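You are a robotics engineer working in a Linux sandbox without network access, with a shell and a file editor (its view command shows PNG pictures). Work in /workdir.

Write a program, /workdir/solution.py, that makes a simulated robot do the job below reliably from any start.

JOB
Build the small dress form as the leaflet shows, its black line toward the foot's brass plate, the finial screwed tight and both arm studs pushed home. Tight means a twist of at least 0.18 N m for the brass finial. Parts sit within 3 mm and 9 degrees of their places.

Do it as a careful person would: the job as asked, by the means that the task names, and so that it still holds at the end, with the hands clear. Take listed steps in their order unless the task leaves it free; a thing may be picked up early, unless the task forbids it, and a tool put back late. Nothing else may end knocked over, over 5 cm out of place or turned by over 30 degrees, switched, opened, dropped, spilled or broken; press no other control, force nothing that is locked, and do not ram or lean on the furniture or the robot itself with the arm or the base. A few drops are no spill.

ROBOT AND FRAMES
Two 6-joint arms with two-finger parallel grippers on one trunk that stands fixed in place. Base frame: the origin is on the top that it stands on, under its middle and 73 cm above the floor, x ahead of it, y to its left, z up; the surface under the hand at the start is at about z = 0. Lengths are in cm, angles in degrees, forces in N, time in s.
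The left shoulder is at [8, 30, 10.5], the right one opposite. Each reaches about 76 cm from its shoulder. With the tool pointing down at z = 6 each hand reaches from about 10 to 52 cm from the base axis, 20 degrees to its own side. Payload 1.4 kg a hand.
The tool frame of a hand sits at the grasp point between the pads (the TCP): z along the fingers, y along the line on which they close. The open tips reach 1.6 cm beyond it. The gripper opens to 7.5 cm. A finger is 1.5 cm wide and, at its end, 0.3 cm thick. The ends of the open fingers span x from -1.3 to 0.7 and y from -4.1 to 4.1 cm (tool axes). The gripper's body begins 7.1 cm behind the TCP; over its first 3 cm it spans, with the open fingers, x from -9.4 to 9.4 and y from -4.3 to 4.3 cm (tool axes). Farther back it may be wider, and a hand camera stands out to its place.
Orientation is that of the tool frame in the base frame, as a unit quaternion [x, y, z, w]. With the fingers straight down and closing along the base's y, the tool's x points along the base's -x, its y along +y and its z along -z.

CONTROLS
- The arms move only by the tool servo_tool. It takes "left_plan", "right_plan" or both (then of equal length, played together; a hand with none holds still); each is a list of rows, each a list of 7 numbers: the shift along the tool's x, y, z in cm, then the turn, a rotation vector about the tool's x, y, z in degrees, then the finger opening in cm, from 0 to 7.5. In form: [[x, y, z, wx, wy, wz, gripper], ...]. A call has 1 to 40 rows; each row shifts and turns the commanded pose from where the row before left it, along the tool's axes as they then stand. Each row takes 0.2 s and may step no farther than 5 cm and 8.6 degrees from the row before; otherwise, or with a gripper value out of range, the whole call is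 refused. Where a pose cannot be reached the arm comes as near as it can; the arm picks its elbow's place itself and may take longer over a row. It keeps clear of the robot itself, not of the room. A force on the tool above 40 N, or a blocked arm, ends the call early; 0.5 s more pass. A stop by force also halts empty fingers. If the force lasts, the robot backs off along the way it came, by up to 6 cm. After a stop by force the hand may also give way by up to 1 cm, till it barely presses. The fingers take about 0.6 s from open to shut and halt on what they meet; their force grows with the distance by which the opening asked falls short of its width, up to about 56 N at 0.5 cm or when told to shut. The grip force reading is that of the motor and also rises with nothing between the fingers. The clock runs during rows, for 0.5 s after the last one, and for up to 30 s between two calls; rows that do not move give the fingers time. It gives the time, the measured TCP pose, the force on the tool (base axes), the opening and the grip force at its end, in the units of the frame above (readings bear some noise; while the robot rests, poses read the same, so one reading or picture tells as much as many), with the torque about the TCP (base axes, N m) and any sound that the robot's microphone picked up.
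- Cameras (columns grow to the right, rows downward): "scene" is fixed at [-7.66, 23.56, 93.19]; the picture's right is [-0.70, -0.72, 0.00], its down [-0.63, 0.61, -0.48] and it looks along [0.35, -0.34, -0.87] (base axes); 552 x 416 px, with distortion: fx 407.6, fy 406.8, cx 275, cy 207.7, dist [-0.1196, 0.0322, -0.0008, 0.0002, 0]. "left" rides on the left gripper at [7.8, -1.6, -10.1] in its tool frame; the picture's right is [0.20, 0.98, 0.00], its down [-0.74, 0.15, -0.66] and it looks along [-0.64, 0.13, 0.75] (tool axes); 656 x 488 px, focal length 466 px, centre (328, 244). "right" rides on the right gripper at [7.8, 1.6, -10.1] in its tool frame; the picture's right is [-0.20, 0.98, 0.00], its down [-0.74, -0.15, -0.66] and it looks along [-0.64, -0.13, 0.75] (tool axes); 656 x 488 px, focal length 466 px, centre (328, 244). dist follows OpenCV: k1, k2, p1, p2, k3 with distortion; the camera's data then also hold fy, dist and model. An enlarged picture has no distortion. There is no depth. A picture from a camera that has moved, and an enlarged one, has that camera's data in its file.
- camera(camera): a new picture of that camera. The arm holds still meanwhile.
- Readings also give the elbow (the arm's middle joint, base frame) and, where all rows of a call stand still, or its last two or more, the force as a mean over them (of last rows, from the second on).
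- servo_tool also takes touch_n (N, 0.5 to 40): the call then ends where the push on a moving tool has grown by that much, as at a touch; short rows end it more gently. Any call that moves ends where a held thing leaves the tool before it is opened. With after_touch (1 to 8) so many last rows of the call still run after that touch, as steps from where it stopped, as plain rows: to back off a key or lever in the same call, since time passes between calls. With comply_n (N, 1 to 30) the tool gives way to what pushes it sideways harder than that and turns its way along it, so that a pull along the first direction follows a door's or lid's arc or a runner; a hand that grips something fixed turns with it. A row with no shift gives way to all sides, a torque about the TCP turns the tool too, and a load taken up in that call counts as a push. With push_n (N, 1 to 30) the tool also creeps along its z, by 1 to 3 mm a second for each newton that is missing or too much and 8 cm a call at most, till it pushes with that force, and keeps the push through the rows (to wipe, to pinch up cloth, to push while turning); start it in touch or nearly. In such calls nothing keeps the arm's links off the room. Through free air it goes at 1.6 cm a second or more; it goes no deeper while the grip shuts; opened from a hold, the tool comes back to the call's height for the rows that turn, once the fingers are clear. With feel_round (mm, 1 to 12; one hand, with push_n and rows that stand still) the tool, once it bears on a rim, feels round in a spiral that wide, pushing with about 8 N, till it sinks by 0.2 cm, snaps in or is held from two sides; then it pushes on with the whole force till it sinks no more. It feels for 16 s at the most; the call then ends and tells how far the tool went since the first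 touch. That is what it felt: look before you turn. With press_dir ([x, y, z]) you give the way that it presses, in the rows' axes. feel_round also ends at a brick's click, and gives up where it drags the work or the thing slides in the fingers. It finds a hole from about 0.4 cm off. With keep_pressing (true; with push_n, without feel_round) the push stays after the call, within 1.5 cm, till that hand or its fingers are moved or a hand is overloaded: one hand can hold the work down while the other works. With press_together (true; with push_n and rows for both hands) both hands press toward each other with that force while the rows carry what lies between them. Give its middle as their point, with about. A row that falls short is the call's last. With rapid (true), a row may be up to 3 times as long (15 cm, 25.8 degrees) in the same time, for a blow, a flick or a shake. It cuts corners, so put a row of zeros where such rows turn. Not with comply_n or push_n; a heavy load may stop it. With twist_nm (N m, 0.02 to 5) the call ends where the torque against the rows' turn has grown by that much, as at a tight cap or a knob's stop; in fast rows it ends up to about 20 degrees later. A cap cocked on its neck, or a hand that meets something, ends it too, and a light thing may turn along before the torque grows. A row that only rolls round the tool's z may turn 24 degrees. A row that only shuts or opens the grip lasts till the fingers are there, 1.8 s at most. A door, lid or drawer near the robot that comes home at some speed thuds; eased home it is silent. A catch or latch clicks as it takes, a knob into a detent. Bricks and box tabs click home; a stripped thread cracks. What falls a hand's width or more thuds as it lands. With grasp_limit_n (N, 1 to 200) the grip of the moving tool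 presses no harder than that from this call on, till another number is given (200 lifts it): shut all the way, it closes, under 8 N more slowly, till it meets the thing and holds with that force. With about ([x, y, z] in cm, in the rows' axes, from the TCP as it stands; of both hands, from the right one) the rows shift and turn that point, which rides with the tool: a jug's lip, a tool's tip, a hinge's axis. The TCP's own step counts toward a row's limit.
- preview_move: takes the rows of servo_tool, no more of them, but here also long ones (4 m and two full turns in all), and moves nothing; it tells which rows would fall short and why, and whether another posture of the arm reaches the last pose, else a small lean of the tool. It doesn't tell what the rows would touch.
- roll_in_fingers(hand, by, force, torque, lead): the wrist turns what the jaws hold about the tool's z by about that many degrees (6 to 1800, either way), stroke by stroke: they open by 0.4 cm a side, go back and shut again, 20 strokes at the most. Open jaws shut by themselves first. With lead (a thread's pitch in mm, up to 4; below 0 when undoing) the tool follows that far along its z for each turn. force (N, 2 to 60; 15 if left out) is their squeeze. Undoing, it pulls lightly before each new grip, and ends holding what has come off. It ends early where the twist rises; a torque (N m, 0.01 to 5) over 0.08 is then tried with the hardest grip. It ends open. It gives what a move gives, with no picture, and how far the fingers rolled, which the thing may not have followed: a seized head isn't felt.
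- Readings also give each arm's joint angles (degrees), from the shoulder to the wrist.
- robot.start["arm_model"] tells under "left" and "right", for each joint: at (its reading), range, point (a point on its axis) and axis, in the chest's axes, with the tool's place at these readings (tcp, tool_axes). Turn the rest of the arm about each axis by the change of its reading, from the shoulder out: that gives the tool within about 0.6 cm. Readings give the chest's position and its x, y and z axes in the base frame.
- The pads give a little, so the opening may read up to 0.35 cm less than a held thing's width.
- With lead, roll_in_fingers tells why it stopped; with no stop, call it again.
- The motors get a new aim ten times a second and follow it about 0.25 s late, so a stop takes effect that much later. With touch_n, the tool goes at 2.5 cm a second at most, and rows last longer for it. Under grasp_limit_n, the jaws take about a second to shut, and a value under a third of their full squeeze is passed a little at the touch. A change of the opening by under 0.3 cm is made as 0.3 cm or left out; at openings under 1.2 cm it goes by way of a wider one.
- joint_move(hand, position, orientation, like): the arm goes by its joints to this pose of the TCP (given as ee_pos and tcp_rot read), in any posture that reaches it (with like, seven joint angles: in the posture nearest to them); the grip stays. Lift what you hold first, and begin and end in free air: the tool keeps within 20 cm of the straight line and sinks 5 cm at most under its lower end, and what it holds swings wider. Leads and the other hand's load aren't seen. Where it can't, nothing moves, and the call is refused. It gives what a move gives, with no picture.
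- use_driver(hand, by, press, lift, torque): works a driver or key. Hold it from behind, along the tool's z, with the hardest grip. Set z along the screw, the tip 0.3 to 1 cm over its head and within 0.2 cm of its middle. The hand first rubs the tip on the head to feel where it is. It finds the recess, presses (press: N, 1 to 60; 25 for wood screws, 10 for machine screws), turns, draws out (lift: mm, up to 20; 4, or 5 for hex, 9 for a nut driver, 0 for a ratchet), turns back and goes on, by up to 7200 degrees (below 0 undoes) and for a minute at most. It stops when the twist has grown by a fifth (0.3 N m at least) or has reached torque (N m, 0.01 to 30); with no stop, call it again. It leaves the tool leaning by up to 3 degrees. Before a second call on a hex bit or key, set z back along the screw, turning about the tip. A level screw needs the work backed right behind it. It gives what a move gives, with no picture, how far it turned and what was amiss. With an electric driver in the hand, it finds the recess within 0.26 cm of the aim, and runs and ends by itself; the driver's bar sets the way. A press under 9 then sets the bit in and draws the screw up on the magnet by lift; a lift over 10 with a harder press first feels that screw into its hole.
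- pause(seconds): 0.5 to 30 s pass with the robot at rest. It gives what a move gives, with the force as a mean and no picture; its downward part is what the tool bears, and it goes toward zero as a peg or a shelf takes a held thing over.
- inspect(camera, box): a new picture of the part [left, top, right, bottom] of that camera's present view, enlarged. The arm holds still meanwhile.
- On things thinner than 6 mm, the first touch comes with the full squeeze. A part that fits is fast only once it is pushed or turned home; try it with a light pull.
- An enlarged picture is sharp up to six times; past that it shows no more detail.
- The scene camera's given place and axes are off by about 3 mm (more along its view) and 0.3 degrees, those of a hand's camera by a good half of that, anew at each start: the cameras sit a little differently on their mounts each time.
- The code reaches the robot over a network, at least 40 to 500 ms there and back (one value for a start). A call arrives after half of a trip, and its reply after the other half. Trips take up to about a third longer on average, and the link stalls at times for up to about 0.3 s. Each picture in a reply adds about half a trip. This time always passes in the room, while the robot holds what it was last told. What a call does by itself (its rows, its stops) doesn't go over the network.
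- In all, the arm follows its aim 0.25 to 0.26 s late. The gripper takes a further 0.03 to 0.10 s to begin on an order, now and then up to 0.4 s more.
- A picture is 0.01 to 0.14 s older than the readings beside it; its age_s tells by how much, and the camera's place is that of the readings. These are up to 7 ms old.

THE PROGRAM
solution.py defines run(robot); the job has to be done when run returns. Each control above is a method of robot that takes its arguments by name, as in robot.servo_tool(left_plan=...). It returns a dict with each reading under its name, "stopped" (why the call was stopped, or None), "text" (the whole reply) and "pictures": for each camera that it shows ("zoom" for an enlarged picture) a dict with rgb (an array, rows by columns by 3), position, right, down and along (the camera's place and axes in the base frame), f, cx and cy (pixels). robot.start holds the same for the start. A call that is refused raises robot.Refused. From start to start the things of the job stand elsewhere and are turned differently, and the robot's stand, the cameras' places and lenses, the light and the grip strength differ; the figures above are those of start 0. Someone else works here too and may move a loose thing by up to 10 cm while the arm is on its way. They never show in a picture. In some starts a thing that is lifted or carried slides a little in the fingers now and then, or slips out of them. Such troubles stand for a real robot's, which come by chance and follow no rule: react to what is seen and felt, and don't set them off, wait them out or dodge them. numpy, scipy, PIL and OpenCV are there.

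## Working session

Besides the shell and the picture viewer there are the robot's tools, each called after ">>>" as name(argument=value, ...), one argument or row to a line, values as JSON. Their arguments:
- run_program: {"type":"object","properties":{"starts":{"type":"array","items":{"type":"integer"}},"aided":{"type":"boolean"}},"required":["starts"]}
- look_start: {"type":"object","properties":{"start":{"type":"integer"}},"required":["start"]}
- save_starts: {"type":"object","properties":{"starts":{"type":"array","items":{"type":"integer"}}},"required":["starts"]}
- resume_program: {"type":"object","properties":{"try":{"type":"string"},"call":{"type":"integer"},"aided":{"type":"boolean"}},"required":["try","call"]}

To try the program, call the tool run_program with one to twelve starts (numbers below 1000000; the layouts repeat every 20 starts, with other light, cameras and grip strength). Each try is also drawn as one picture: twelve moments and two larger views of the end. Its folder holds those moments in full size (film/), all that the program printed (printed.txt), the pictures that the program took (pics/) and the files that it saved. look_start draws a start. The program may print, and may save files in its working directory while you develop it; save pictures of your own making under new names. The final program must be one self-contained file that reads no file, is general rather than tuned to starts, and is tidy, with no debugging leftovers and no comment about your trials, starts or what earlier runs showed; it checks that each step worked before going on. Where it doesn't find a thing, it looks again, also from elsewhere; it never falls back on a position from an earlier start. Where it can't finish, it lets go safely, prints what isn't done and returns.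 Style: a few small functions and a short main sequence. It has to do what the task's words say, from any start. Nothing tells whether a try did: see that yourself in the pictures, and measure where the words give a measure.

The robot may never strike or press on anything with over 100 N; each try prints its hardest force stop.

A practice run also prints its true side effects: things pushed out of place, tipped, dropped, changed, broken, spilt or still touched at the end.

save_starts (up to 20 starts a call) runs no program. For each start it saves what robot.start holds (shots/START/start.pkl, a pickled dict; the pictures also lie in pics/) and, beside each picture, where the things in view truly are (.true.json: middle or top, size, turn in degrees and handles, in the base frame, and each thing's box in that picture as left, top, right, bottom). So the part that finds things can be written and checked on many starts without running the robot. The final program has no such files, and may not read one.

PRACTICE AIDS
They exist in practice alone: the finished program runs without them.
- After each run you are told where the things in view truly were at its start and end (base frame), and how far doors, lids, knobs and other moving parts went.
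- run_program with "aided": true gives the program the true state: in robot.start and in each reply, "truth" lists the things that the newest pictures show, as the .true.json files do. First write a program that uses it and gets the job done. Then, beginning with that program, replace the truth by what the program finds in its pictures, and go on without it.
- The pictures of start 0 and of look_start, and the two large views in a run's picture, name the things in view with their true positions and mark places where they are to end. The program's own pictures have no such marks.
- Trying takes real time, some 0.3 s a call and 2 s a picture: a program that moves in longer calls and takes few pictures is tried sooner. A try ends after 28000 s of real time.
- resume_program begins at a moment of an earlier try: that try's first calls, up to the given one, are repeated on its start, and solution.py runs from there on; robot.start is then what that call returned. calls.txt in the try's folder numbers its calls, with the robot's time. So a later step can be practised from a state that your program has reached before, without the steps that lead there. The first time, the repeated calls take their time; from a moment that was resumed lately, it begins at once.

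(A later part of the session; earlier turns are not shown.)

```bash
cd /workdir && sed -n 280,312p src/stud.py; cat src/see.py; cat src/shapes.py
```

```text
    stud = arm.places.get(name, home)
    arm.jaws(grip.opening if name else 0)
    arm.travel(hole @ up(3.6) @ grip.grasp)
    for distance in (3, 2):
        arm.go((stud @ up(distance) @ grip.grasp, 0, 4))
        stud = sight_stud(arm, name, stud, hole)
    arm.settle(stud @ up(1.7) @ grip.grasp, stud @ up(0 if name else 0.6) @ grip.grasp)
    return stud @ grip.grasp, stud @ up((inv(stud) @ home)[2, 3]) @ grip.grasp


def press_studs(cell, force):
    """Squeeze the form between both hands, which pushes the studs in it home."""
    holes = list(stud_holes(cell).values())
    names = [name if name in company(cell.places, "foot") else None for name in stud_holes(cell)]
    rest(cell.right)
    hands = [(arm, hole[:3, 2], *face_hole(arm, hole, name)) for arm, hole, name in zip(cell.arms, holes, names)]
    for arm in cell.arms:
        arm.jaws(0)
    for step, share in enumerate((*np.linspace(0, 1, 11), *np.linspace(0.87, 0, 8))):
        for arm, outward, touch, home in hands[::(-1)**step]:
            arm.go((between(touch, home, [min(step / 6, 1)])[0], -force * share * outward, 3))
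        dev_log("press", share, [((arm.tool - home)[:3, 3] @ holes[0][:3, :3], round(arm.reply[arm.hand + "_contact_force"] @ outward)) for arm, outward, touch, home in hands], quiet=True)  #dev
    for arm, name in zip(cell.arms, names):
        if name:
            arm.jaws(3.6)
    for arm, outward, _, home in hands:
        arm.go((pose(5 * outward) @ home, 0, 6))


def crown(places):
    """The dark and the brass part on top of the form."""
    return {name: places[name] for name in ("neck plate", "finial")}



# ---------------------------------------------------------------- seeing

FAINT = 0.015
Fit = namedtuple("Fit", "pose score seen")


class View:
    """A picture, its camera's pose and what stands in its way."""

    def __init__(self, picture, blocked=None):
        axes = Rotation.from_matrix(np.c_[picture["right"], picture["down"], picture["along"]]).as_matrix()
        self.camera = pose(picture["position"], axes)
        self.rgb, self.blocked = picture["rgb"], blocked
        self.f, self.centre = picture["f"], np.array([picture["cx"], picture["cy"]]) - 0.5
        self.bend = picture.get("dist", (0, 0))

    @property
    def eye(self):
        return self.camera[:3, 3]

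    def project(self, points):
        local = (points - self.eye) @ self.camera[:3, :3]
        flat = local[..., :2] / np.maximum(local[..., 2:], 0.1)
        square = np.minimum((flat**2).sum(-1, keepdims=True), 1.5)
        return self.centre + self.f * flat * (1 + self.bend[0] * square + self.bend[1] * square**2)

    def on_level(self, pixels, z):
        rays = np.c_[(pixels - self.centre) / self.f, np.ones(len(pixels))] @ self.camera[:3, :3].T
        return self.eye + rays * (z - self.eye[2]) / np.minimum(rays[:, 2:], -1e-3)

    def scale(self, point):
        """Pixels per cm at a point."""
        return self.f / max((point - self.eye) @ self.camera[:3, 2], 1)

    def frames(self, points, margin=3):
        pixels = self.project(points)
        return ((pixels > margin) & (pixels < np.array(self.rgb.shape[1::-1]) - 1 - margin)).all(-1)

    def shows(self, points, skip=()):
        seen = self.frames(points)
        if seen.any():
            seen[seen] = sample(self.rgb, self.project(points[seen])).any(1)
        if self.blocked and seen.any():
            seen[seen] = ~self.blocked(self.eye, points[seen], skip)
        return seen


def sample(image, pixels):
    pixels = np.asarray(pixels, "f4")
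    found = cv2.remap(image, pixels.reshape(len(pixels), -1, 2), None, cv2.INTER_LINEAR, borderMode=cv2.BORDER_CONSTANT)
    return found.reshape(pixels.shape[:-1] + image.shape[2:])


class Edges:
    """Colour gradients of a view round some points, at about a given number of pixels per cm."""

    def __init__(self, view, points, reach, detail):
        native = view.scale(points.mean(0))
        pixels, size = view.project(points), np.array(view.rgb.shape[1::-1])
        self.corner = np.clip(pixels.min(0) - reach * native, 0, size - 40).astype(int)
        far = np.clip(pixels.max(0) + reach * native, self.corner + 40, size).astype(int)
        self.view, self.zoom, self.scale = view, min(detail / native, 1.0), min(detail, native)
        patch = view.rgb[self.corner[1]:far[1], self.corner[0]:far[0]].astype("f4")
        patch = cv2.GaussianBlur(cv2.resize(patch, None, fx=self.zoom, fy=self.zoom, interpolation=cv2.INTER_AREA), (0, 0), 1)
        level = cv2.GaussianBlur(patch.mean(2), (0, 0), 4)[..., None] + 30
        patch = patch @ np.array([[0.33, 1, -0.7], [0.33, 0, 1.4], [0.33, -1, -0.7]], "f4")
        self.dx, self.dy = (cv2.Sobel(patch, -1, k, 1 - k) / 8 / level for k in (1, 0))

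    def project(self, points):
        return (self.view.project(points) - self.corner + 0.5) * self.zoom - 0.5

    def normals(self, points, along):
        step = self.project(points + 0.01 * along) - self.project(points)
        return step[:, ::-1] * [1, -1] / (np.linalg.norm(step, axis=1, keepdims=True) + 1e-12)

    @staticmethod
    def across(dx, dy, nx, ny):
        """The part of the gradient that runs clearly along a normal."""
        return np.maximum(np.linalg.norm(dx * nx + dy * ny, axis=-1) - np.linalg.norm(dx * ny - dy * nx, axis=-1), 0)

    @cached_property
    def by_direction(self):
        maps = [self.across(self.dx, self.dy, np.cos(a), np.sin(a)).astype("f4") for a in np.arange(12) * np.pi / 12]
        maps = [m / (m + FAINT) for m in maps]
        return np.array([m - 0.7 * cv2.blur(m, (11, 11)) for m in maps])

    def slide(self, points, along, reach):
        """The shift in the picture that lays an outline best on the edges, with its score."""
        r = int(reach * self.scale) + 1
        maps = np.pad(self.by_direction, ((0, 0), (r, r), (r, r)))
        normals = self.normals(points, along)
        directions = np.round(np.arctan2(normals[:, 1], normals[:, 0]) * 12 / np.pi).astype(int) % 12
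        pixels = np.clip(self.project(points).round(), 0, np.array(self.dx.shape[1::-1]) - 1).astype(int)
        score = sum(maps[k, y:y + 2 * r + 1, x:x + 2 * r + 1] for k, (x, y) in zip(directions, pixels)) / len(points)
        shifts = np.mgrid[-r:r + 1, -r:r + 1][::-1].reshape(2, -1).T
        score = score.ravel() * (1 - 0.1 * (shifts**2).sum(1) / r**2)
        return score.max(), shifts[score.argmax()]

    def nearest(self, pixels, normals, width):
        """For each outline point, how far along its normal the likeliest edge lies (cm) and how clear that is."""
        steps = np.arange(-int(4 * width * self.scale) - 4, int(4 * width * self.scale) + 5) / 2
        at = pixels[:, None] + steps[:, None] * normals[:, None]
        slope = self.across(sample(self.dx, at), sample(self.dy, at), *normals.T[..., None, None])
        before, here, after = slope[:, :-2], slope[:, 1:-1], slope[:, 2:]
        offset = (steps[1:-1] + 0.25 * (after - before) / np.maximum(2 * here - before - after, 1e-9)) / self.scale
        clear = here / (here + FAINT) * (here > np.maximum(before, after)) * np.exp(-0.5 * (offset / width)**2)
        best = np.arange(len(pixels)), clear.argmax(1)
        return offset[best].clip(-1, 1), clear[best]


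def nudge(place, pivot, step):
    """A pose shifted by step[:3] and turned by step[3:] about a point."""
    return pose(pivot + step[:3], turn(step[3:])) @ pose(-pivot) @ place


def visible_outline(view, mesh, place, skip, density=1.0):
    points, along = mesh.outline(apply(inv(place), view.eye)[0], int(density * mesh.count))
    points, along = apply(place, points), along @ place[:3, :3].T
    seen = view.shows(points, skip)
    return points[seen], along[seen], seen.sum() / max(len(seen), 1)


def search(view, mesh, guesses, reach, spread, skip=(), pivot=None, detail=12):
    """Slide each guessed pose over the picture; returns (score, pose) for each, best first."""
    outlines = [(guess, *visible_outline(view, mesh, guess, skip, 0.6)[:2]) for guess in guesses]
    outlines = [outline for outline in outlines if len(outline[1]) >= 15]
    if not outlines:
        return []
    edges, found = Edges(view, np.vstack([outline[1] for outline in outlines]), reach + 0.5, detail), []
    for guess, points, along in outlines:
        score, shift = edges.slide(points, along, reach)
        middle = points.mean(0)
        about = middle if pivot is None else pivot
        moved = [apply(nudge(np.eye(4), about, step), middle)[0] for step in 0.01 * np.diag(spread)]
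        moves = (edges.project(np.array(moved)) - edges.project(middle)).T / 0.01
        found.append((score, nudge(guess, about, np.linalg.pinv(moves) @ shift * spread)))
    return sorted(found, key=lambda item: -item[0])


def refine(views, mesh, guess, spread, skip=()):
    """Pull a pose onto the pictures' edges; spread is how far off it may be (cm and degrees, base axes)."""
    spread, state, pivot, place = np.array(spread, float), np.zeros(6), None, guess
    for detail, widths in ((12, (0.25, 0.2, 0.15, 0.1)), (30, (0.1, 0.07, 0.05)), (45, (0.04, 0.04, 0.04))):
        sights = []
        for view in views:
            points, along, seen = visible_outline(view, mesh, place, skip)
            if len(points) >= 15:
                edges = Edges(view, points, 1, detail)
                sights.append((edges, apply(inv(place), points), edges.normals(points, along), seen))
                pivot = points.mean(0) if pivot is None else pivot
        if not sights:
            return Fit(guess, 0.0, 0.0)
        for width in widths:
            places = np.array([nudge(guess, pivot, s * spread) for s in state + 0.01 * np.eye(7, 6, -1)])
            stiffness, pull, scores = np.eye(6), -state, []
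            for edges, local, normals, _ in sights:
                pixels = edges.project(apply(places, local))
                moves = ((pixels[1:] - pixels[0]) * normals).sum(-1).T / 0.01 / edges.scale
                offset, clear = edges.nearest(pixels[0], normals, max(width, 0.7 / edges.scale))
                weighed = moves.T * clear**2 * 60 / len(clear) / width**2
                stiffness, pull = stiffness + weighed @ moves, pull + weighed @ offset
                scores.append(clear)
            state = state + np.linalg.solve(stiffness, pull)
        place = nudge(guess, pivot, state * spread)
    return Fit(place, np.concatenate(scores).mean(), max(sight[3] for sight in sights))


def fit(views, mesh, guesses, reach, spread, skip=(), **how):
    starts = search(views[0], mesh, guesses, reach, spread, skip, **how)
    fits = [refine(views, mesh, start, spread, skip) for score, start in starts[:3] if score > 0.75 * starts[0][0]]
    return max(fits, key=lambda found: found.score, default=Fit(guesses[0], 0.0, 0.0))


# ---------------------------------------------------------------- shapes

SLICES = ("hem plate", "hip", "waist", "rib", "bust", "shoulder")
LINED = SLICES[1:]
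ROUND = ("stem", "neck", "neck plate", "finial")
LOOSE = (*SLICES, *ROUND)
STUDS = ("stud 1", "stud 2")
SQUARE, OVAL = 200, 2.33
SLOT, BORE = (0.75, 0.55, SQUARE), (0.9, 0.9, 2)
# The body of the form: height, half length, depth to the front (the black line, at -y) and to the back.
BODY = [(0, 4.26, 2.6, 3.0), (1.5, 4.36, 2.7, 3.1), (2.7, 4.23, 2.66, 2.94), (3.6, 4.0, 2.6, 2.7),
        (5.2, 3.33, 2.29, 2.15), (6.0, 3.0, 2.0, 1.95), (6.8, 3.12, 2.18, 2.05), (7.8, 3.33, 2.37, 2.15),
        (8.8, 3.6, 2.68, 2.33), (9.6, 3.75, 2.95, 2.42), (10.1, 3.86, 3.28, 2.45), (10.6, 3.97, 3.1, 2.42),
        (11.4, 4.2, 2.7, 2.4), (13.0, 4.64, 2.03, 2.22), (13.9, 4.43, 1.66, 1.85), (14.4, 3.34, 1.5, 1.6),
        (14.8, 1.68, 1.4, 1.4)]


def ring(z, a, b, power, back=None):
    angle = np.linspace(0, 2 * np.pi, 48, endpoint=False)
    x, y = np.cos(angle), np.sin(angle)
    radius = (np.abs(x)**power + np.abs(y)**power)**(-1 / power)
    return np.c_[a * radius * x, np.where(y > 0, back or b, b) * radius * y, np.full(48, z)]


def solid(rings, hole=None):
    """Rings of points from bottom to top, closed at the ends or by a hole down their middle."""
    ends = [ring(r[0, 2], *hole) if hole else ring(0, 0.001, 0.001, 2) + r.mean(0) for r in (rings[-1], rings[0])]
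    return np.array([*rings, *ends])


def box(x, y, a, b, low, high, *hole):
    return solid([ring(z, a, b, SQUARE) for z in (low, high)], *hole)[:, 6::12] + [x, y, 0]


def turned(profile, *hole):
    return solid([ring(z, radius, radius, 2) for z, radius in profile], *hole)


def section(low, high, ends=9.0):
    """The slice of the body between two heights, cut flat at its ends."""
    return solid([ring(z - low, a, front, OVAL, back).clip([-ends, -9, -9], [ends, 9, 9])
                  for z, a, front, back in BODY if low <= z <= high], SLOT)


class Mesh:
    """Triangles, and the edges that can show in a picture with the normals of the faces beside them."""

    def __init__(self, solids):
        self.count = min(200 + 200 * len(solids), 1500)
        triangles, edges = [], []
        for a in solids:
            b, d = np.roll(a, -1, 1), np.roll(a, -1, 0)
            c = np.roll(b, -1, 0)
            normal = np.cross(c - a, d - b)
            normal /= np.linalg.norm(normal, axis=-1, keepdims=True) + 1e-12
            triangles += [np.stack(corners, 2).reshape(-1, 3, 3) for corners in ((a, b, c), (a, c, d))]
            edges += [np.stack([a, end, normal, np.roll(normal, 1, k)], 2).reshape(-1, 4, 3)
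                      for k, end in enumerate((b, d))]
        self.triangles, self.edges = np.concatenate(triangles), np.concatenate(edges)
        self.sharp = (self.edges[:, 2] * self.edges[:, 3]).sum(1) < 0.8

    def hides(self, eye, points):
        corners = self.triangles - eye
        sides = np.cross(np.roll(corners, -1, 1), corners)
        volume = (sides[:, 0] * corners[:, 2]).sum(1)
        weights = (sides[volume > 1e-6] / volume[volume > 1e-6, None, None]).astype("f4")
        rays = (points - eye).astype("f4")
        a, b, c = (weights[:, k] @ rays.T for k in range(3))
        return ((a > 0) & (b > 0) & (c > 0) & (a + b + c > 1 + 0.2 / np.linalg.norm(rays, axis=1))).any(0)

    def outline(self, eye, count):
        """Points on the edges that are seen from the eye, and the edges' directions."""
        start, end = self.edges[:, 0], self.edges[:, 1]
        facing = (self.edges[:, 2:] @ (eye - start)[..., None])[..., 0] > 0
        shown = np.where(self.sharp, facing.any(1), facing[:, 0] != facing[:, 1])
        start, along = start[shown], (end - start)[shown]
        length = np.linalg.norm(np.cross(along, start - eye), axis=1) / ((start + along / 2 - eye)**2).sum(1)
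        total = np.r_[0, np.cumsum(length)]
        at = np.interp((np.arange(count) + 0.5) / count * total[-1], total, np.arange(len(total)))
        points, along = start[at.astype(int)] + (at % 1)[:, None] * along[at.astype(int)], along[at.astype(int)]
        seen = ~self.hides(eye, points)
        return points[seen], along[seen]


def sideways(heading, out, y, z, droop=0):
    return pose([0, y, 0], rot(2, heading)) @ pose([out, 0, z], rot(1, 90 + droop))


# Where things sit: the stud holes in the shoulder, the parts in the holder and the parts on the foot.
STUD_HOLES = [sideways(heading, 4, 0, 1.28) for heading in (0, 180)]
RACKED = {"column": pose([0, 3, 0.85]), "stud 1": sideways(0, 0.45, -3.8, 4.05, 3),
          "stud 2": sideways(180, 0.45, -3.8, 4.05, 3)}
SEATS = {"column": 1.4, "stem": 3.8, "hem plate": 7.6, "hip": 8.4, "waist": 12.0, "rib": 15.2, "bust": 17.2,
         "shoulder": 19.8, "neck": 23.2, "neck plate": 24.9, "finial": 25.7}
HOLE = turned([(0, 0.4), (0.01, 0.4)])
SHAPES = {
    "foot": [turned([(0, 6.75), (1.1, 6.75), (1.4, 5.9)]), box(0, 0, 1.7, 1.5, 1.4, 3.35, SLOT),
             box(0, -4.0, 2.2, 1.0, 1.4, 1.44)],
    "holder": [box(0, 0, 5.02, 6, 0, 0.74), box(0, 3, 1.7, 1.5, 0.8, 2.8, SLOT), box(0, -3.8, 2, 1, 0.8, 5)],
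    "column": [box(0, 0, 0.7, 0.5, 0, 2), turned([(2, 1.4), (2.4, 1.4)]), box(0, 0, 0.7, 0.5, 2.4, 24),
               turned([(24, 0.3), (25.1, 0.3), (25.3, 0.17)])],
    "stem": [turned([(0, 1.65), (0.58, 1.65), (0.83, 1.4), (1.5, 1.67), (1.9, 1.67), (3, 1.34), (3.27, 1.65),
                     (3.8, 1.65)], BORE)],
    "hem plate": [solid([ring(z, 4.34, 2.86, OVAL) for z in (0, 0.8)], SLOT)],
    "hip": [section(0, 3.6)],
    "waist": [section(3.6, 6.8)],
    "rib": [section(6.8, 8.8)],
    "bust": [section(8.8, 11.4, 4)],
    "shoulder": [section(11.4, 14.8, 4), *(apply(hole, HOLE) for hole in STUD_HOLES)],
    "hole": [HOLE],
    "neck": [turned([(0, 1.45), (1.7, 1.36)], BORE)],
    "neck plate": [turned([(0, 1.73), (0.8, 1.73)], BORE)],
    "finial": [turned([(0, 1.23), (0.28, 1.23), (0.66, 0.82), (0.69, 0.8), (0.71, 0.8), (0.74, 0.82), (1.27, 1.3),
                       (1.33, 1.32), (2.05, 1.32), (2.11, 1.3), (2.3, 1.13), (2.7, 0.34)])],
    "stud": [turned([(1.6, 1.04), (2.4, 1.03), (2.62, 0.98), (2.75, 0.85), (2.8, 0.65)]),
             turned([(0, 0.26), (0.15, 0.35), (1.6, 0.35)])],
}
SHAPES["leaflet"] = [box(0, 15.25, 21, 15.25, -0.3, 0) @ rot(0, 60).T + [0, -9.6, 0.15]]
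SHAPES["stud 1"] = SHAPES["stud 2"] = SHAPES["stud"]
SHAPES["column end"] = [*SHAPES["column"][:2], box(0, 0, 0.7, 0.5, 2.4, 5)]
MESHES = {name: Mesh(solids) for name, solids in SHAPES.items()}


def finger_solids(opening):
    levels = ((-7.1, 0.67, -7.3, 2.65), (-4.78, 0.73, -5.17, 2.11), (-1.35, 0.74, -2.72, 0.67),
              (0.27, 0.67, -1.59, 0.43), (1.49, 0.63, -0.45, 0.25))
    rings = [np.repeat([(front, thick, z), (back, min(thick, 0.3), z), (back, 0, z), (front, 0, z)], 12, 0)
             for z, front, back, thick in levels]
    finger = solid(rings)[:, 6::12] + [0, opening / 2, 0]
    return [finger, finger[:, ::-1] * [1, -1, 1]]


def joined(places):
    """One mesh for several things; slices that are stacked make one solid, as their seams do not show."""
    solids = [apply(place, part) for name, place in places.items() for part in SHAPES[name][name in LINED:]]
    body = [apply(places[name], SHAPES[name][0]) for name in LINED if name in places]
    if body:
        solids.append(np.vstack([*(rings[:-3] for rings in body[:-1]), body[-1][:-1], body[0][-1:]]))
    return Mesh(solids)


def near_sight_lines(eye, points, middles, radii):
    """For each ball and point, whether the ball meets the line from the eye to the point."""
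    length = np.linalg.norm(points - eye, axis=1)
    along = (middles - eye) @ (points - eye).T / length
    spare = np.square(radii) - ((middles - eye)**2).sum(1)
    return (along - along.clip(0, length))**2 - along**2 < spare[:, None]


def behind_things(places, eye, points, skip):
    hidden = np.zeros(len(points), bool)
    for name, place in places.items():
        corners = MESHES[name].edges[:, 0]
        middle = apply(place, (corners.min(0) + corners.max(0)) / 2)
        near = near_sight_lines(eye, points, middle, np.linalg.norm(np.ptp(corners, axis=0)) / 2)[0]
        if name not in skip and near.any():
            hidden[near] |= MESHES[name].hides(apply(inv(place), eye)[0], apply(inv(place), points[near]))
    return hidden
```

```bash
cd /workdir && cat src/hand.py; cat tools/off.py
```

```text
# ---------------------------------------------------------------- taking and setting down

WEIGHTS = {"foot": 11.5, "column": 3.0, "holder": 1.5, "hip": 0.8, "finial": 0.8}
NEAR = (0.8, 0.8, 0.2, 0.6, 0.6, 4)
IN_HAND = (0.5, 0.5, 0.3, 1.5, 1.5, 1.5)
Grip = namedtuple("Grip", "arm grasp opening cost")


class Lost(Trouble):
    """A thing is not where it was believed to be."""

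    def __init__(self, name):
        super().__init__(f"the {name} is not where it was")
        self.name = name


def backed(tool, distance=6.0):
    return tool @ up(-distance)


def nearby(view, place, turns=(0,), depths=(0, -0.8, 0.8)):
    """Guesses round a pose: nearer, farther and turned."""
    ray = (place[:3, 3] - view.eye) / np.linalg.norm(place[:3, 3] - view.eye)
    return [nudge(place, place[:3, 3], np.r_[depth * ray * [1, 1, 0], 0, 0, by]) for depth in depths for by in turns]


def locate(arm, name, spread=NEAR):
    """Measure a thing's place with the hand's camera, together with what it sits on or carries."""
    view, group = arm.look(), company(arm.places, name)
    name = next(iter(group))
    before, rigid = arm.places[name], {name: np.eye(4)} if name == "foot" else group
    turns = (0,) if name in ROUND and pitch_of(before) < 45 else (0, -8, 8, -16, 16, -24, -32)[:7 if name == "foot" else 3]
    found = fit([view], joined(rigid), nearby(view, before, turns), 2, spread, rigid)
    dev_fit(view, name, found, joined(rigid), rigid)  #dev
    dev_log("locate", NF[0], name, found.score, found.seen, found.pose[:3, 3] - before[:3, 3], rotvec(found.pose @ inv(before)), quiet=True)  #dev
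    if found.seen > 0.1 or not arm.held:
        if found.score + 0.1 * (name in DIM_EDGED) < 0.45:
            raise Lost(name)
        put(arm.places, group, pose(found.pose[:3, 3], rot(2, rotvec(found.pose @ inv(before))[2]) @ before[:3, :3]))
    return view


def swing(by):
    """A turn about the line between the pads."""
    return up(1.2) @ pose(rotation=rot(1, by)) @ up(-1.2)


def swing_scores(arm, view, swings, reach=1.0):
    loads = arm.tool @ swing(swings) @ arm.hold
    return np.array([fit([view], MESHES[arm.held], [load], reach, IN_HAND, (arm.held,)).score for load in loads])


def note_slide(arm, side):
    """The column can slide down between the pads, which shows only at its lower end."""
    slides = np.arange(0, 10, 1.5)
    fits = [fit([side], MESHES["column end"], [arm.tool @ arm.hold @ up(-by)], 1.2, IN_HAND, ("column",)) for by in slides]
    scores = np.array([found.score * (found.seen > 0.6 or by < 2) for found, by in zip(fits, slides)])
    if scores.max() > max(scores[:2].max() + 0.1, 0.38):
        dev_log("SLID", slides[scores.argmax()], scores)  #dev
        arm.hold = arm.hold @ up(-slides[scores.argmax()])


def look_at_load(arm, side=None):
    """A view of the load. It can swing between the pads, which shows a little in this view and well in one from the side."""
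    if arm.width < 0.5:
        raise Lost(arm.held)
    if side and arm.held == "column":
        note_slide(arm, side)
    view, swings = arm.look(), np.arange(-69, 70, 3) if side else np.arange(-30, 31, 6)
    scores, doubts = swing_scores(arm, view, swings), 0.08 * (swings != 0) + np.abs(swings) / 400
    if side:
        scores, doubts = gaussian_filter1d(scores + 2 * swing_scores(arm, side, swings, 1.5), 1.3) / 3, np.abs(swings) / 500
    best = np.argmax(scores - doubts)
    if swings[best]: dev_log("swung", arm.held, swings[best], bool(side), scores[best], scores[swings == 0], quiet=True)  #dev
    if scores[best] > (0.4 if arm.held == "column" else 0.5):
        arm.hold = swing(swings[best]) @ arm.hold
    return view


def check_hold(arm):
    """Measure how the load sits in the fingers."""
    view = look_at_load(arm)
    tool = arm.tool_at(view.q)
    found = fit([view], MESHES[arm.held], nearby(view, tool @ arm.hold, depths=(0, -0.4, 0.4)), 1, IN_HAND, (arm.held,))
    dev_fit(view, arm.held, found)  #dev
    dev_log("hold", NF[0], arm.held, found.score, found.seen, arm.width, found.pose[:3, 3] - (tool @ arm.hold)[:3, 3], rotvec(found.pose @ inv(tool @ arm.hold)), quiet=True)  #dev
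    if found.score > 0.4:
        arm.hold = inv(tool) @ found.pose


def look_down_at(arm, name, tool):
    """Locate a thing from higher up than a flat grip would see it; returns the view, if there is a place for one."""
    heading, point = np.degrees(np.arctan2(tool[1, 2], tool[0, 2])), arm.places[name][:3, 3] + [0, 0, 2]
    tools = np.array([backed(tool_pose(point, heading + by, tilt), distance)
                      for tilt in (40, 30, 20) for distance in (8, 11, 14) for by in (0, 15, -15)])
    for tool in tools[arm.fits(tools, room=1.5)][:1]:
        arm.travel(tool)
        return locate(arm, name)


def close_on(grip, name):
    arm = grip.arm
    rest(arm.other)
    arm.jaws(grip.opening)
    seen = name == "column" and not toppled(name, arm.places[name]) and look_down_at(arm, name, arm.places[name] @ grip.grasp)
    arm.travel(backed(arm.places[name] @ grip.grasp))
    if not seen:
        locate(arm, name)
    tool = arm.places[name] @ grip.grasp
    arm.settle(backed(tool, 3), backed(tool, 1.5), 0.35)
    if name in STUDS:
        locate(arm, name)
        tool = arm.places[name] @ grip.grasp
    arm.settle(backed(tool, 1.5), tool, 0.18)
    dev_log("at", (inv(tool) @ arm.tool)[:3, 3], rotvec(inv(tool) @ arm.tool), arm.bias, quiet=True)  #dev
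    shut_on(arm, name)
    arm.hold[1, 3] = inv(grip.grasp)[1, 3]


def shut_on(arm, name):
    """Shut gently first, so that a thing that is not caught squarely is not flung away."""
    arm.jaws(0, 6)
    arm.jaws(0)
    dev_log("shut", name, arm.width, quiet=True)  #dev
    arm.load = company(arm.places, name) if name == "holder" else {name: np.eye(4)}
    arm.held, arm.hold, arm.weight = name, inv(arm.tool) @ arm.places[name], WEIGHTS.get(name, 0.3)
    arm.force[2] = -arm.weight
    for member in arm.load:
        del arm.places[member]


def pin_holder(arm, keep_off):
    """Press the holder to the table with shut fingertips, if that can be done clear of the other hand's poses."""
    x, y, heading, tilt = RANDOM.uniform((-4, -5, 0, -25), (4, 5, 360, 48), (4000, 4)).T
    tools = arm.places["holder"] @ backed(tool_pose(np.c_[x, y, np.full(len(x), 0.8)], heading, tilt), 1.6)
    costs = strain(arm, up(np.array([1, 5])) @ tools[:, None], 0, ()) + np.abs(tilt) / 50
    good = np.flatnonzero(costs < np.inf)
    for tool in keep_off:
        apart = arm.apart(arm.joints(tools[good])[0], arm.other.joints(tool)[0], 0)
        costs[good] += np.where(apart > 2, 6 / apart.clip(1, 8), np.inf)
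    dev_log("pin", costs.min(), (costs < np.inf).sum(), quiet=True)  #dev
    if costs.min() < np.inf:
        tool = tools[costs.argmin()]
        arm.jaws(0)
        arm.travel(up(5) @ tool)
        arm.go((up(1) @ tool, 0, 4))
        arm.trim()
        arm.go((tool, 0, 3), (tool, (0, 0, -8), 6))
        return arm


def unpin(arm):
    if arm.force[2] < 0:
        arm.go((arm.aim, 0, 5), (up(5) @ arm.aim, 0, 5))
        rest(arm)


def pull(arm, name, attempt):
    """Rock a part outward while the other hand watches the holder, or after two attempts pins it.

    If the holder comes along, it is pushed back. Returns how far the part has come out."""
    def seat():
        with suppress(Lost):
            locate(eye, "holder", IN_HAND)
        return arm.places["holder"] @ RACKED[name]

    part, axis = arm.tool @ arm.hold, arm.places["holder"][:3, :3] @ RACKED[name][:3, 2].round()
    pivot = part[:3, 3] + axis
    level = nudge(arm.aim, pivot, np.r_[0, 0, 0, np.degrees(np.cross(part[:3, 2], axis))])
    way = [level, pose(4 * axis) @ level, pose(4 * axis + [0, 0, 6]) @ level]
    watch = "holder", pivot, lambda sights: 4 * np.abs(sights @ axis), way
    eye = attempt > 1 and pin_holder(arm.other, way[:2]) or vantage([arm.other], *watch) or arm
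    rocks = (2, 3, 4.5)[attempt % 3] * np.array([(1, 0), (0, 1), (-1, 0), (0, -1), (0, 0)]) @ part[:3, :2].T
    first = seat()
    for stage in range(4):
        arm.go(*[(nudge(level, pivot, np.r_[0.25 * (5 * stage + k) * axis, rock]), (0, 0, -1), 3)
                 for k, rock in enumerate(rocks, 1)])
        moved = (seat() - first)[:3, 3] @ axis
        drawn = (arm.tool @ arm.hold - part)[:3, 3] @ axis - moved
        dev_log("drawn", name, eye.hand, drawn, "moved", moved, quiet=True)  #dev
        if drawn > 2.8:
            break
        if moved > 0.8 and drawn < 1.4:
            arm.go((pose(drawn * axis) @ level, 0, 8))
            break
    unpin(arm.other)
    put(arm.places, company(arm.places, "holder"), settled("holder", arm.places["holder"]))
    return drawn


def draw_out(grip, name):
    """Ease a part out of the light holder. A grip too far in pinches the holder as well; one too far out slips off."""
    arm, racked = grip.arm, company(grip.arm.places, name)[name]
    out, drawn, empty = 0.3, 0.0, 0
    for attempt in range(9):
        if not arm.held:
            close_on(grip._replace(grasp=up(out) @ grip.grasp), name)
        if arm.width > 0.5:
            out, drawn = out + 0.15, drawn + pull(arm, name, attempt - empty)
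        else:
            out, drawn, empty = out - 0.2, 0.0, empty + 1
        if empty == 3:
            raise Lost(name)
        if drawn > 2.4:
            return
        if drawn < 0.8:
            let_go(arm, grip.opening, arm.places["holder"] @ racked)
            arm.go((backed(arm.aim), 0, 5))
            drawn = 0.0
    raise Trouble(f"the {name} does not come out of the holder")


def take(grip, name):
    arm = grip.arm
    if name in RACKED and "holder" in company(arm.places, name):
        draw_out(grip, name)
    else:
        close_on(grip, name)
    if arm.width < 0.5:
        let_go(arm, grip.opening, arm.tool @ arm.hold)
        raise Lost(name)
    if name == "column" and pitch_of(arm.tool @ arm.hold) > 45:
        across_wide_face = abs(arm.hold[1, 0]) > 0.7
        arm.hold = arm.hold @ spun(0 if across_wide_face == (arm.width > 1.15) else 90)
    arm.go((up(1) @ arm.aim, 0, 4), (up(3.5 if name == "column" else 6) @ arm.aim, 0, 5))
    check_hold(arm)


def let_go(arm, opening, place):
    arm.go((arm.aim, (0, 0, -arm.weight), 2))
    arm.jaws(opening)
    put(arm.places, arm.load, place)
    arm.force[2] += arm.weight
    arm.held, arm.weight = None, 0.0


def unrolled(name, grasp):
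    """The grasp for setting down: a stud's is turned about its axis until the fingers open level."""
    roll = np.degrees(np.arctan(grasp[0, 1] / grasp[1, 1])) if name in STUDS and abs(grasp[2, 1]) < 0.7 else 0
    return spun(roll) @ grasp


def set_down(grip, place):
    """Stand the load on the table. A small round one is held lightly at the end, lest it shoot out of the fingers."""
    arm, name = grip.arm, grip.arm.held
    arm.hold = inv(unrolled(name, inv(arm.hold)))
    tool = place @ inv(arm.hold)
    rest(arm.other)
    arm.travel(up(6) @ tool)
    arm.go((up(1.5) @ tool, 0, 4))
    arm.trim()
    if name in (*STUDS, "finial"):
        arm.jaws(0, 10)
    arm.go((tool, 0, 4), (up(-0.1) @ tool, (0, 0, -arm.weight - 1), 3))
    let_go(arm, arm.width + 0.7, settled(name, arm.tool @ arm.hold))
    arm.jaws(grip.opening)
    arm.go((backed(tool), 0, 5))
    locate(arm, name)


def outlook(arm, name, points, awkward, keep_off=(), cut_off=(), count=12000):
    """The cost and posture of the best place for a hand's camera to see one or more points on a thing.

    awkward rates the directions of sight; keep_off holds tool poses that the other arm is going to take,
    cut_off postures to which there is no way."""
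    azimuth, dip, roll, distance = RANDOM.uniform((0, 10, 0, 20), (360, 68, 360, 52), (count, 4)).T
    points, sights = np.atleast_2d(points), rot(2, azimuth) @ rot(1, 90 + dip)
    cameras = pose(points.mean(0) - sights[:, :, 2] * distance[:, None], sights @ rot(2, roll) @ rot(0, -14))
    tools = cameras @ inv(arm.mount)
    q, reach = arm.joints(tools)
    cost = awkward(sights[:, :, 2]) + np.abs(dip - 32) / 20 + distance / 12 + np.abs(q - arm.posture).max(1) / 200
    for posture in cut_off:
        cost[np.abs(q - posture)[:, :3].max(1) < 25] = np.inf
    good = np.flatnonzero((reach > 8) & (cost < 10) & in_frame(arm, tools, points).all(1))
    good = good[arm.room(q[good], 7.5, alone=True) > 3]
    for tool in keep_off:
        good = good[arm.apart(q[good], arm.other.joints(tool)[0], 7.5) > 7]
    for k in good[np.argsort(cost[good])]:
        if not behind_things(arm.places, cameras[k, :3, 3], points, company(arm.places, name)).any():
            return cost[k], q[k]
    return np.inf, None


def vantage(arms, *wish):
    """Take the hand with the best outlook there; returns its arm, or None if neither has one."""
    cut_off = []
    for count in (25000, 100000, 100000, 100000):
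        options = [(*outlook(arm, *wish, cut_off=cut_off, count=count), arm) for arm in arms]
        cost, q, arm = min(options, key=lambda option: option[0])
        dev_log("NO vantage" if q is None else "vantage", arm.hand, wish[0], cost, q, quiet=True)  #dev
        if q is None:
            continue
        if arm.other in arms:
            rest(arm.other)
        with suppress(OutOfReach):
            arm.travel(arm.tool_at(q))
            arm.jaws(7.5)
            return arm
        cut_off.append(q)


def watching(worker, mouth, tools):
    """The wish to see a mouth on the form across the line of sight of the hand that works there in these poses."""
    point = apply(mouth, [0, 0, 1])[0]
    along = unit(point - (tools[0] @ worker.mount)[:3, 3])
    return "foot", point, lambda sights: 3 * np.abs(sights @ along) + 6 * (sights @ mouth[:3, 2]).clip(0), tools


def find_line(cell, name):
    """Look at a slice's long side until it is clear where its black line is; returns whether it is."""
    for _ in range(4):
        place = cell.places[name]
        arm = vantage(cell.arms, name, place[:3, 3] + [0, 0, 1], lambda sights: 14 * (1 - np.abs(sights @ place[:3, 1]))**2)
        if not arm:
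            break
        view = locate(arm, name)
        place = cell.places[name]
        turned = place @ pose([0, 2 * BLOCKS[name][0][1], 0], rot(2, 180))
        front_shows = apply(inv(place), view.eye)[0, 1] < 0
        vote = line_vote(view, name, place) if front_shows else -line_vote(view, name, turned)
        dev_log("line", name, front_shows, vote, OPT[-1:] and OPT[-1][0][0], quiet=vote > 0)  #dev
        if vote > 0:
            return True
        if vote < 0:
            cell.places[name] = turned
    return False


def triangulate(views, places, point, least=0.36, through=(), reach=1.6):
    """How some things have moved together, from several views, each trusted across its line of sight to a point."""
    mesh, guess = joined({name: pose(-point) @ place for name, place in places.items()}), pose(point)
    stiffness, pull = np.diag(1 / np.square(IN_HAND)), np.zeros(6)
    for whole in views:
        view = copy(whole)
        view.blocked = lambda eye, points, skip: whole.blocked(eye, points, skip) | (cdist(points, [point])[:, 0] > 8)
        found = fit([view], mesh, nearby(view, guess, depths=(0, -0.7, 0.7)), reach, IN_HAND, (*places, *through))
        step = np.r_[found.pose[:3, 3] - point, rotvec(found.pose)]
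        dev_fit(view, next(iter(places)), found, mesh, (*places, *through))  #dev
        dev_log("  tri", NF[0], next(iter(places)), found.score, found.seen, step, quiet=True)  #dev
        if found.score > least:
            along = np.outer(*[unit(point - view.eye)] * 2)
            trust = block_diag((np.eye(3) - along) / 0.05**2 + along / 0.5**2, (np.eye(3) - along) / 2**2 + along / 0.6**2)
            stiffness, pull = stiffness + trust, pull + trust @ step
    if not pull.any():
        raise Lost(next(iter(places)))
    return nudge(np.eye(4), point, np.linalg.solve(stiffness, pull))


def stack(places):
    """The column with what is on it, or the bare foot."""
    return {name: places[name] for name in list(company(places, "foot"))[1:] or ["foot"]}


def tie(view, places):
    """Correct a view's camera by where it shows things whose places are trusted."""
    point = next(iter(places.values()))[:3, 3]
    for reach, least in ((3, 0.3), (0.8, 0.42)):
        moved = triangulate([view], places, point, least, reach=reach)
        view.camera = pose(point - apply(moved, point)[0]) @ view.camera


def both_views(arm, side_on=False):
    """Views through both hands' cameras, tied together by the load, whose hold is measured anew."""
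    other = arm.other.look()
    own = look_at_load(arm, other if side_on else None)
    load = arm.tool @ arm.hold
    load = triangulate([own], {arm.held: load}, load[:3, 3]) @ load
    arm.hold = inv(arm.tool) @ load
    with suppress(Lost):
        tie(other, {arm.held: load})
        return own, other
    return own,


def line_up(arm, mouth, *earlier):
    """Where a mouth on the form really is."""
    return triangulate(both_views(arm, arm.held in RACKED) + earlier, stack(arm.places), mouth[:3, 3], 0.32) @ mouth
exec(open('/workdir/tools/d2.py').read())
class Fake:
    class Refused(Exception): pass
    def __init__(s,reply): s.start=reply
def offcell(v):
    c=Cell.__new__(Cell);c.robot=Fake(v.reply);c.places={}
    c.left,c.right=c.arms=[Arm(c.robot,h,c.places) for h in('left','right')];c.left.other,c.right.other=c.right,c.left
    v.blocked=c.blocked;c.scene=v;return c
def setview(c,v):
    for a in c.arms: a.reply=v.reply
    v.blocked=c.blocked
S18=[21,22,23,24,25,26,27,28,30,31,32,35]
def closeup(v,n,P,size=330,half=None,text=None,mesh=None):
    pts,al,_=visible_outline(v,mesh or MESHES[n],P,(n,));u=v.project(pts);m=(u.min(0)+u.max(0))/2;h=half or np.ptp(u,axis=0).max()*.6;z=size/2/h
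    im=cv2.warpAffine(v.rgb,np.c_[z*np.eye(2),size/2-z*m],(size,size),flags=cv2.INTER_CUBIC)
    e=Edges(v,pts,1,45);cl=e.nearest(e.project(pts),e.normals(pts,al),max(.04,.7/e.scale))[1]
    for p,c_ in zip((u-m)*z+size/2,cl): cv2.circle(im,tuple((p*16).round().astype(int)),12,(0,255,0) if c_>.35 else (255,0,0),-1,cv2.LINE_AA,4)
    return label(im,text or n)
def handviews(s,h):
    ds=[load(f[:-4]) for f in sorted(glob.glob(f'/workdir/runs/016_start{s}/{h}??.pkl'))]
    rep={}
    for k in('left','right'):
        T=forward(k,np.array([25 if k=='left' else -25,-50,120,10,0,0.]));rep.update({k+'_ee_pos':T[:3,3],k+'_tcp_rot':Rotation.from_matrix(T[:3,:3]).as_quat(),k+'_grip_width':7.5})
    v=View(ds[0]['cam']);v.reply=rep;c=offcell(v);a=getattr(c,h);c.places.update(ds[0]['places']);V=[]
    for d in ds:
        T=d['read'];a.reply=dict(rep,**{h+'_ee_pos':T[:3,3],h+'_tcp_rot':Rotation.from_matrix(T[:3,:3]).as_quat()})
        c.robot.camera=lambda camera:dict(pictures={h:d['cam']});V.append(a.look())
    return c,a,V
def layout(s):
    T={}
    for f in glob.glob(f'/workdir/shots/{s}/pics/*.true.json'):
        j=json.load(open(f));T.update(truths(dict(truth=j if isinstance(j,list) else j['things'])))
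    for f in glob.glob(f'/workdir/runs/018_start{s+20}/m?.pkl'): T={**pickle.load(open(f,'rb'))['truth'],**T}
    for f in glob.glob(f'/workdir/runs/016_start{s}/left00.pkl'): T={**pickle.load(open(f,'rb'))['places'],**T}
    if 'leaflet' not in T: T['leaflet']=upright((61.7,-17.1 if s==16 else -10.1,0),-89)
    return T
```

```bash
cd /workdir && sed -n 312,342p src/stud.py; sed -n 1,12p src/main.py; grep -n "TINTS\|def tint\|TINT_SPREAD\|^PIN" -A3 src/find.py src/world.py src/plan.py src/hand.py | head -80; cat src/dv.py; cat tools/d2.py; nproc
```

```text
def stands_out(cell, name):
    """How far a stud is from home, as seen from the form's front or back."""
    home = stud_holes(cell)[name] @ up(-PIN)
    arm = vantage(cell.arms, "foot", home[:3, 3] + [0, 0, 2], lambda sights: 9 * np.abs(sights @ home[:3, 2] + 0.1))
    if not arm:
        raise Trouble(f"no place to look at {name} from")
    view = arm.look()
    tie(view, crown(cell.places))
    spread = (*(0.08 + 0.8 * np.abs(home[:3, 2])), 2, 2, 2)
    found = fit([view], MESHES[name], [home @ up(0.4)], 1.2, spread, (name,))
    dev_fit(view, name, found)  #dev
    dev_log("stands out", NF[0], name, found.score, (inv(home) @ found.pose)[:3, 3], true_studs(cell), quiet=True)  #dev
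    if found.score < 0.48:
        raise Trouble(f"cannot see how far {name} is in")
    return (inv(home) @ found.pose)[2, 3]


def fit_stud(cell, name):
    if name not in company(cell.places, "foot"):
        start_stud(cell, name)
    for force, near in ((29, 0.09), (34, 0.12), (36, 0.16), (37, 0.28)):
        follow_foot(cell, watch_foot(cell.arms))
        press_studs(cell, force)
        left = stands_out(cell, name)
        cell.places[name] = stud_holes(cell)[name] @ up(np.clip(left, 0, 1.2) - PIN)
        if left < near:
            return
    raise Trouble(f"{name} does not go home")


# ---------------------------------------------------------------- the building site

@contextmanager
def supposing(cell, foot, without=()):
    """For planning: the form stands finished on this foot, and only the given loose parts are gone from the table."""
    real = dict(cell.places)
    cell.places.update({"foot": foot, **{name: foot @ up(SEATS[name]) for name in ("column", *without)}})
    try:
        yield
    finally:
src/find.py:6:TINTS = {"foot": (-0.6, 0.3, 0), "holder": (-0.1, 0.25, 0), "stem": (-0.8, 0.63, -0.06), "neck": (-0.05, 0.25, 0),
src/find.py-7-         "hem plate": (-0.4, 0.75, -0.03), "neck plate": (-0.6, 0.68, 0), "finial": (-0.45, 1.0, 0.32),
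src/find.py-8-         **dict.fromkeys(LINED, (0.05, 0.55, 0.05)), **dict.fromkeys(STUDS, (-0.7, 0.68, 0))}
src/find.py:9:TINT_SPREAD = np.array([0.3, 0.17, 0.065])
src/find.py-10-DIM_EDGED = ("foot", "holder", "stem", "finial")
src/find.py-11-ON_TABLE = (3, 3, 0.2, 0.6, 0.6, 12)
src/find.py-12-# How far a thing's axis can be from upright when it has come to rest; the first is the way that it is wanted.
--
src/find.py:17:def tint(rgb):
src/find.py-18-    return np.log(rgb + 5.0) @ np.array([[1 / 3, 1, -0.5], [1 / 3, 0, 1], [1 / 3, -1, -0.5]])
src/find.py-19-
src/find.py-20-
--
src/find.py:117:def tint_miss(view, name, place):
src/find.py-118-    """How far the colour inside a thing's outline is from what it should be, in spreads."""
src/find.py-119-    points = visible_outline(view, MESHES[name], place, (name,))[0]
src/find.py-120-    colour = np.median(sample(view.rgb, view.project(0.8 * points + 0.2 * points.mean(0))), 0)
src/find.py:121:    return np.linalg.norm((tint(colour) - table_tint(view) - TINTS[name]) / TINT_SPREAD)
src/find.py-122-
src/find.py-123-
src/find.py-124-def line_vote(view, name, place):
--
src/find.py:163:    tints, options = (tints / TINT_SPREAD).astype("f4"), []
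src/find.py-164-    seen &= (free_space(known, grid * [1, 1, 0.3], ("column",)) > 0) & (free_space({}, grid) > 2) & (grid[..., 0] < 70)
src/find.py-165-    bare = np.dstack([tints, seen & (tints[..., 1] < 1)])
src/find.py-166-    for heading in range(0, 180, 2):
--
src/plan.py:7:PIN = 1.6
src/plan.py-8-# A stud as it lies: the origin under its head, x along its pin and z up.
src/plan.py-9-LYING = pose([0, 0, PIN], np.array([[0, 0, -1], [0, -1, 0], [-1, 0, 0]]))
src/plan.py-10-
import pickle,time
from PIL import Image
np.set_printoptions(precision=2,suppress=True,linewidth=200)
NAMES={'black foot':'foot','turned stem':'stem','brass finial':'finial','dress form leaflet':'leaflet','parts holder':'holder'}
def tname(t): return NAMES.get(t['name'],t['name'].replace(' section',''))
def tpose(t):
    n=tname(t);return pose(t['centre'],rot(2,t['yaw']))@pose([0,.2 if n=='bust' else 0,-t['size'][2]/2])
def truths(r): return {tname(t):tpose(t) for t in r.get('truth',[]) if 'stud' not in t['name']}
def tr(r,n): return [(t['centre'],t['yaw'],t['tilt']) for t in r.get('truth',[]) if tname(t)==n]
def extra(r): return [l for l in r['text'].split('\n') if not l.startswith(('left_','right_','chest','t:','left joints','right joints','stops so far'))]
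def dev_reply(a):
    e=extra(a.reply)
    if e: dev_log('   !',a.hand,a.reply.get('t'),str(e)[:150],quiet='short' in str(e))
def proj(c,P):
    d=np.asarray(P,float)-c['position'];z=d@c['along'];x=d@c['right']/z;y=d@c['down']/z
    if 'dist' in c:
        k=c['dist'];r2=x*x+y*y;g=1+k[0]*r2+k[1]*r2*r2;x,y=x*g,y*g
    return np.stack([c['cx']+c['f']*x,c['cy']+c.get('fy',c['f'])*y],-1),z
def snap(robot,name,cam,box=None,**extra):
    r=robot.camera(camera=cam) if box is None else robot.inspect(camera=cam,box=[int(b) for b in box])
    p=r['pictures'][cam if box is None else 'zoom']
    Image.fromarray(p['rgb']).save(name+'.png')
    pickle.dump(dict(cam={k:v for k,v in p.items() if k!='rgb'},r={k:v for k,v in r.items() if k!='pictures'},**extra),open(name+'.pkl','wb'))
    return r
def mount0(h):
    s=1 if h=='right' else -1
    M=np.array([[-.2*s,.98,0],[-.74,-.15*s,-.66],[-.64,-.13*s,.755]]).T
    return pose([7.8,1.6*s,-10.1],Rotation.from_matrix(M).as_matrix())
def draw(view,items,im=None,skip=None):
    im=view.rgb.copy() if im is None else im
    for mesh,P,col,*sk in items:
        pts=visible_outline(view,mesh,P,sk)[0]
        for u in view.project(pts): cv2.circle(im,tuple((u*16).round().astype(int)),14,col,-1,cv2.LINE_AA,4)
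    return im
def label(im,s): cv2.putText(im,s,(4,22),0,0.7,(0,0,0),4);cv2.putText(im,s,(4,22),0,0.7,(255,255,0),2);return im
def dev_view(a,v): pass
def save_view(name,v,**extra):
    Image.fromarray(v.rgb).save(name+'.png',compress_level=1);pickle.dump(dict({k:x for k,x in v.__dict__.items() if k not in('rgb','blocked')},**extra),open(name+'.pkl','wb'))
def load_view(name):
    v=View.__new__(View);v.__dict__.update(pickle.load(open(name+'.pkl','rb')));v.rgb=np.array(Image.open(name+'.png').convert('RGB'));v.blocked=None;return v
OPT=[]
def dev_options(o): OPT.append(sorted(o,key=lambda x:-x[1].score))
def fmt(a): return f'{a:.2f}' if isinstance(a,(float,np.floating)) else str(a)
def dev_log(*a,quiet=False):
    s=' '.join(map(fmt,a));open('log.txt','a').write(s+'\n')
    if not quiet and str(a[0]) not in('sight',' cost','mount'): print(s)
PV=["every row is in reach"]
def dev_preview(a,r):
    k=''.join(c for c in r['text'] if not c.isdigit())
    if k not in PV: PV.append(k);print('PREVIEW',{k:v for k,v in r.items() if k not in('truth',)})
NF=[0]
def dev_fit(view,name,f,mesh=None,skip=None):
    NF[0]+=1;im=view.rgb.copy();pts=visible_outline(view,mesh or MESHES[name],f.pose,skip or (name,))[0]
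    for u in view.project(pts): cv2.circle(im,tuple((u*16).round().astype(int)),12,(255,0,255),-1,cv2.LINE_AA,4)
    Image.fromarray(label(im[::-1,::-1].copy(),f'{NF[0]} {name} {f.score:.2f}')).save(f'f{NF[0]:03}.jpg',quality=88)
TRUE={};RAW={};CALLS=[0];STATE=None
class Spy:
    def __init__(s,robot): s.r=robot;s.start=robot.start;s.Refused=robot.Refused;s.note(robot.start)
    def note(s,r):
        TRUE.update(truths(r));RAW.update({tname(t):t for t in r.get('truth',[])})
    def __getattr__(s,k):
        def g(**kw):
            CALLS[0]+=1;r=getattr(s.r,k)(**kw);s.note(r);return r
        return g
KEEP=('errors','mount','given_mount','held','hold','load','weight','bias','force','command','posture','opening','barred','doubt')
def checkpoint(c,tag):
    st=dict(calls=CALLS[0],cell={k:v for k,v in c.__dict__.items() if k not in('robot','left','right','arms','scene')},arms=[{k:getattr(a,k) for k in KEEP} for a in c.arms],reply={k:v for k,v in c.left.reply.items() if k!='pictures'})
    pickle.dump(st,open(f'ck_{tag.replace(" ","_")}.pkl','wb'));dev_log('CK',tag,CALLS[0],c.left.reply['t'],quiet=True)
def start(robot):
    r=Spy(robot)
    if STATE is None: return Cell(r)
    import base64;S=[pickle.loads(base64.b64decode(x)) for x in STATE.split()];S=[x for x in S if np.abs(np.r_[x['reply']['left_ee_pos'],x['reply']['right_ee_pos']]-np.r_[robot.start['left_ee_pos'],robot.start['right_ee_pos']]).max()<.5]
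    if not S:
        assert robot.start['t']<1;return Cell(r)
    st=S[0];CALLS[0]=st['calls'];r.start=st['reply'];c=Cell(r)
    c.places.update(st['cell'].pop('places'));c.__dict__.update(st['cell'])
    for a,d in zip(c.arms,st['arms']): a.doubt=0;a.__dict__.update(d)
    return c
def truly(c,*names,cams=('scene','right','left')):
    o={}
    for cam in cams:
        for t in c.robot.camera(camera=cam).get('truth',[]):
            if tname(t) in names: o.setdefault(tname(t),(t['centre'],t['yaw'],t['tilt']))
        if len(o)==len(names): break
    return o
def true_studs(c):
    if not RAW: return
    T=[t for cam in ('right','left') for t in c.robot.camera(camera=cam).get('truth',[])];S=[t for t in T if tname(t)=='shoulder']
    if S: return sorted({(*((np.array(t['centre'])-S[0]['centre'])@rot(2,S[0]['yaw'])).round(2).tolist(),t['tilt']) for t in T if 'stud' in t['name'] and t['centre'][2]>10}),S[0]['centre'],S[0]['tilt']
NT=[0]
def dev_trouble(c,t):
    import traceback
    NT[0]+=1;dev_log('TROUBLE',NT[0],CALLS[0],c.left.reply['t'],t,'<',' '.join(f.name for f in traceback.extract_tb(t.__traceback__)[1:]))
    for cam in('scene','left','right'): snap(c.robot,f't{NT[0]}{cam}',cam)
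    if NT[0]>=MAXT: raise SystemExit
MAXT=14
def dev_end(c): pass
import sys,glob,os,json;sys.path.insert(0,'/workdir/tools')
for f in ('kin','shapes','see','arm','world','find','calib','survey','hand','plan','job','stud','main','dv'):
    if os.path.exists(f'/workdir/src/{f}.py'): exec(compile(open(f'/workdir/src/{f}.py').read(),f'src/{f}.py','exec'))
from mont import mont
def load(path):
    d=pickle.load(open(path+'.pkl','rb'));d['cam']['rgb']=np.array(Image.open(path+'.png').convert('RGB'));return d
2
```

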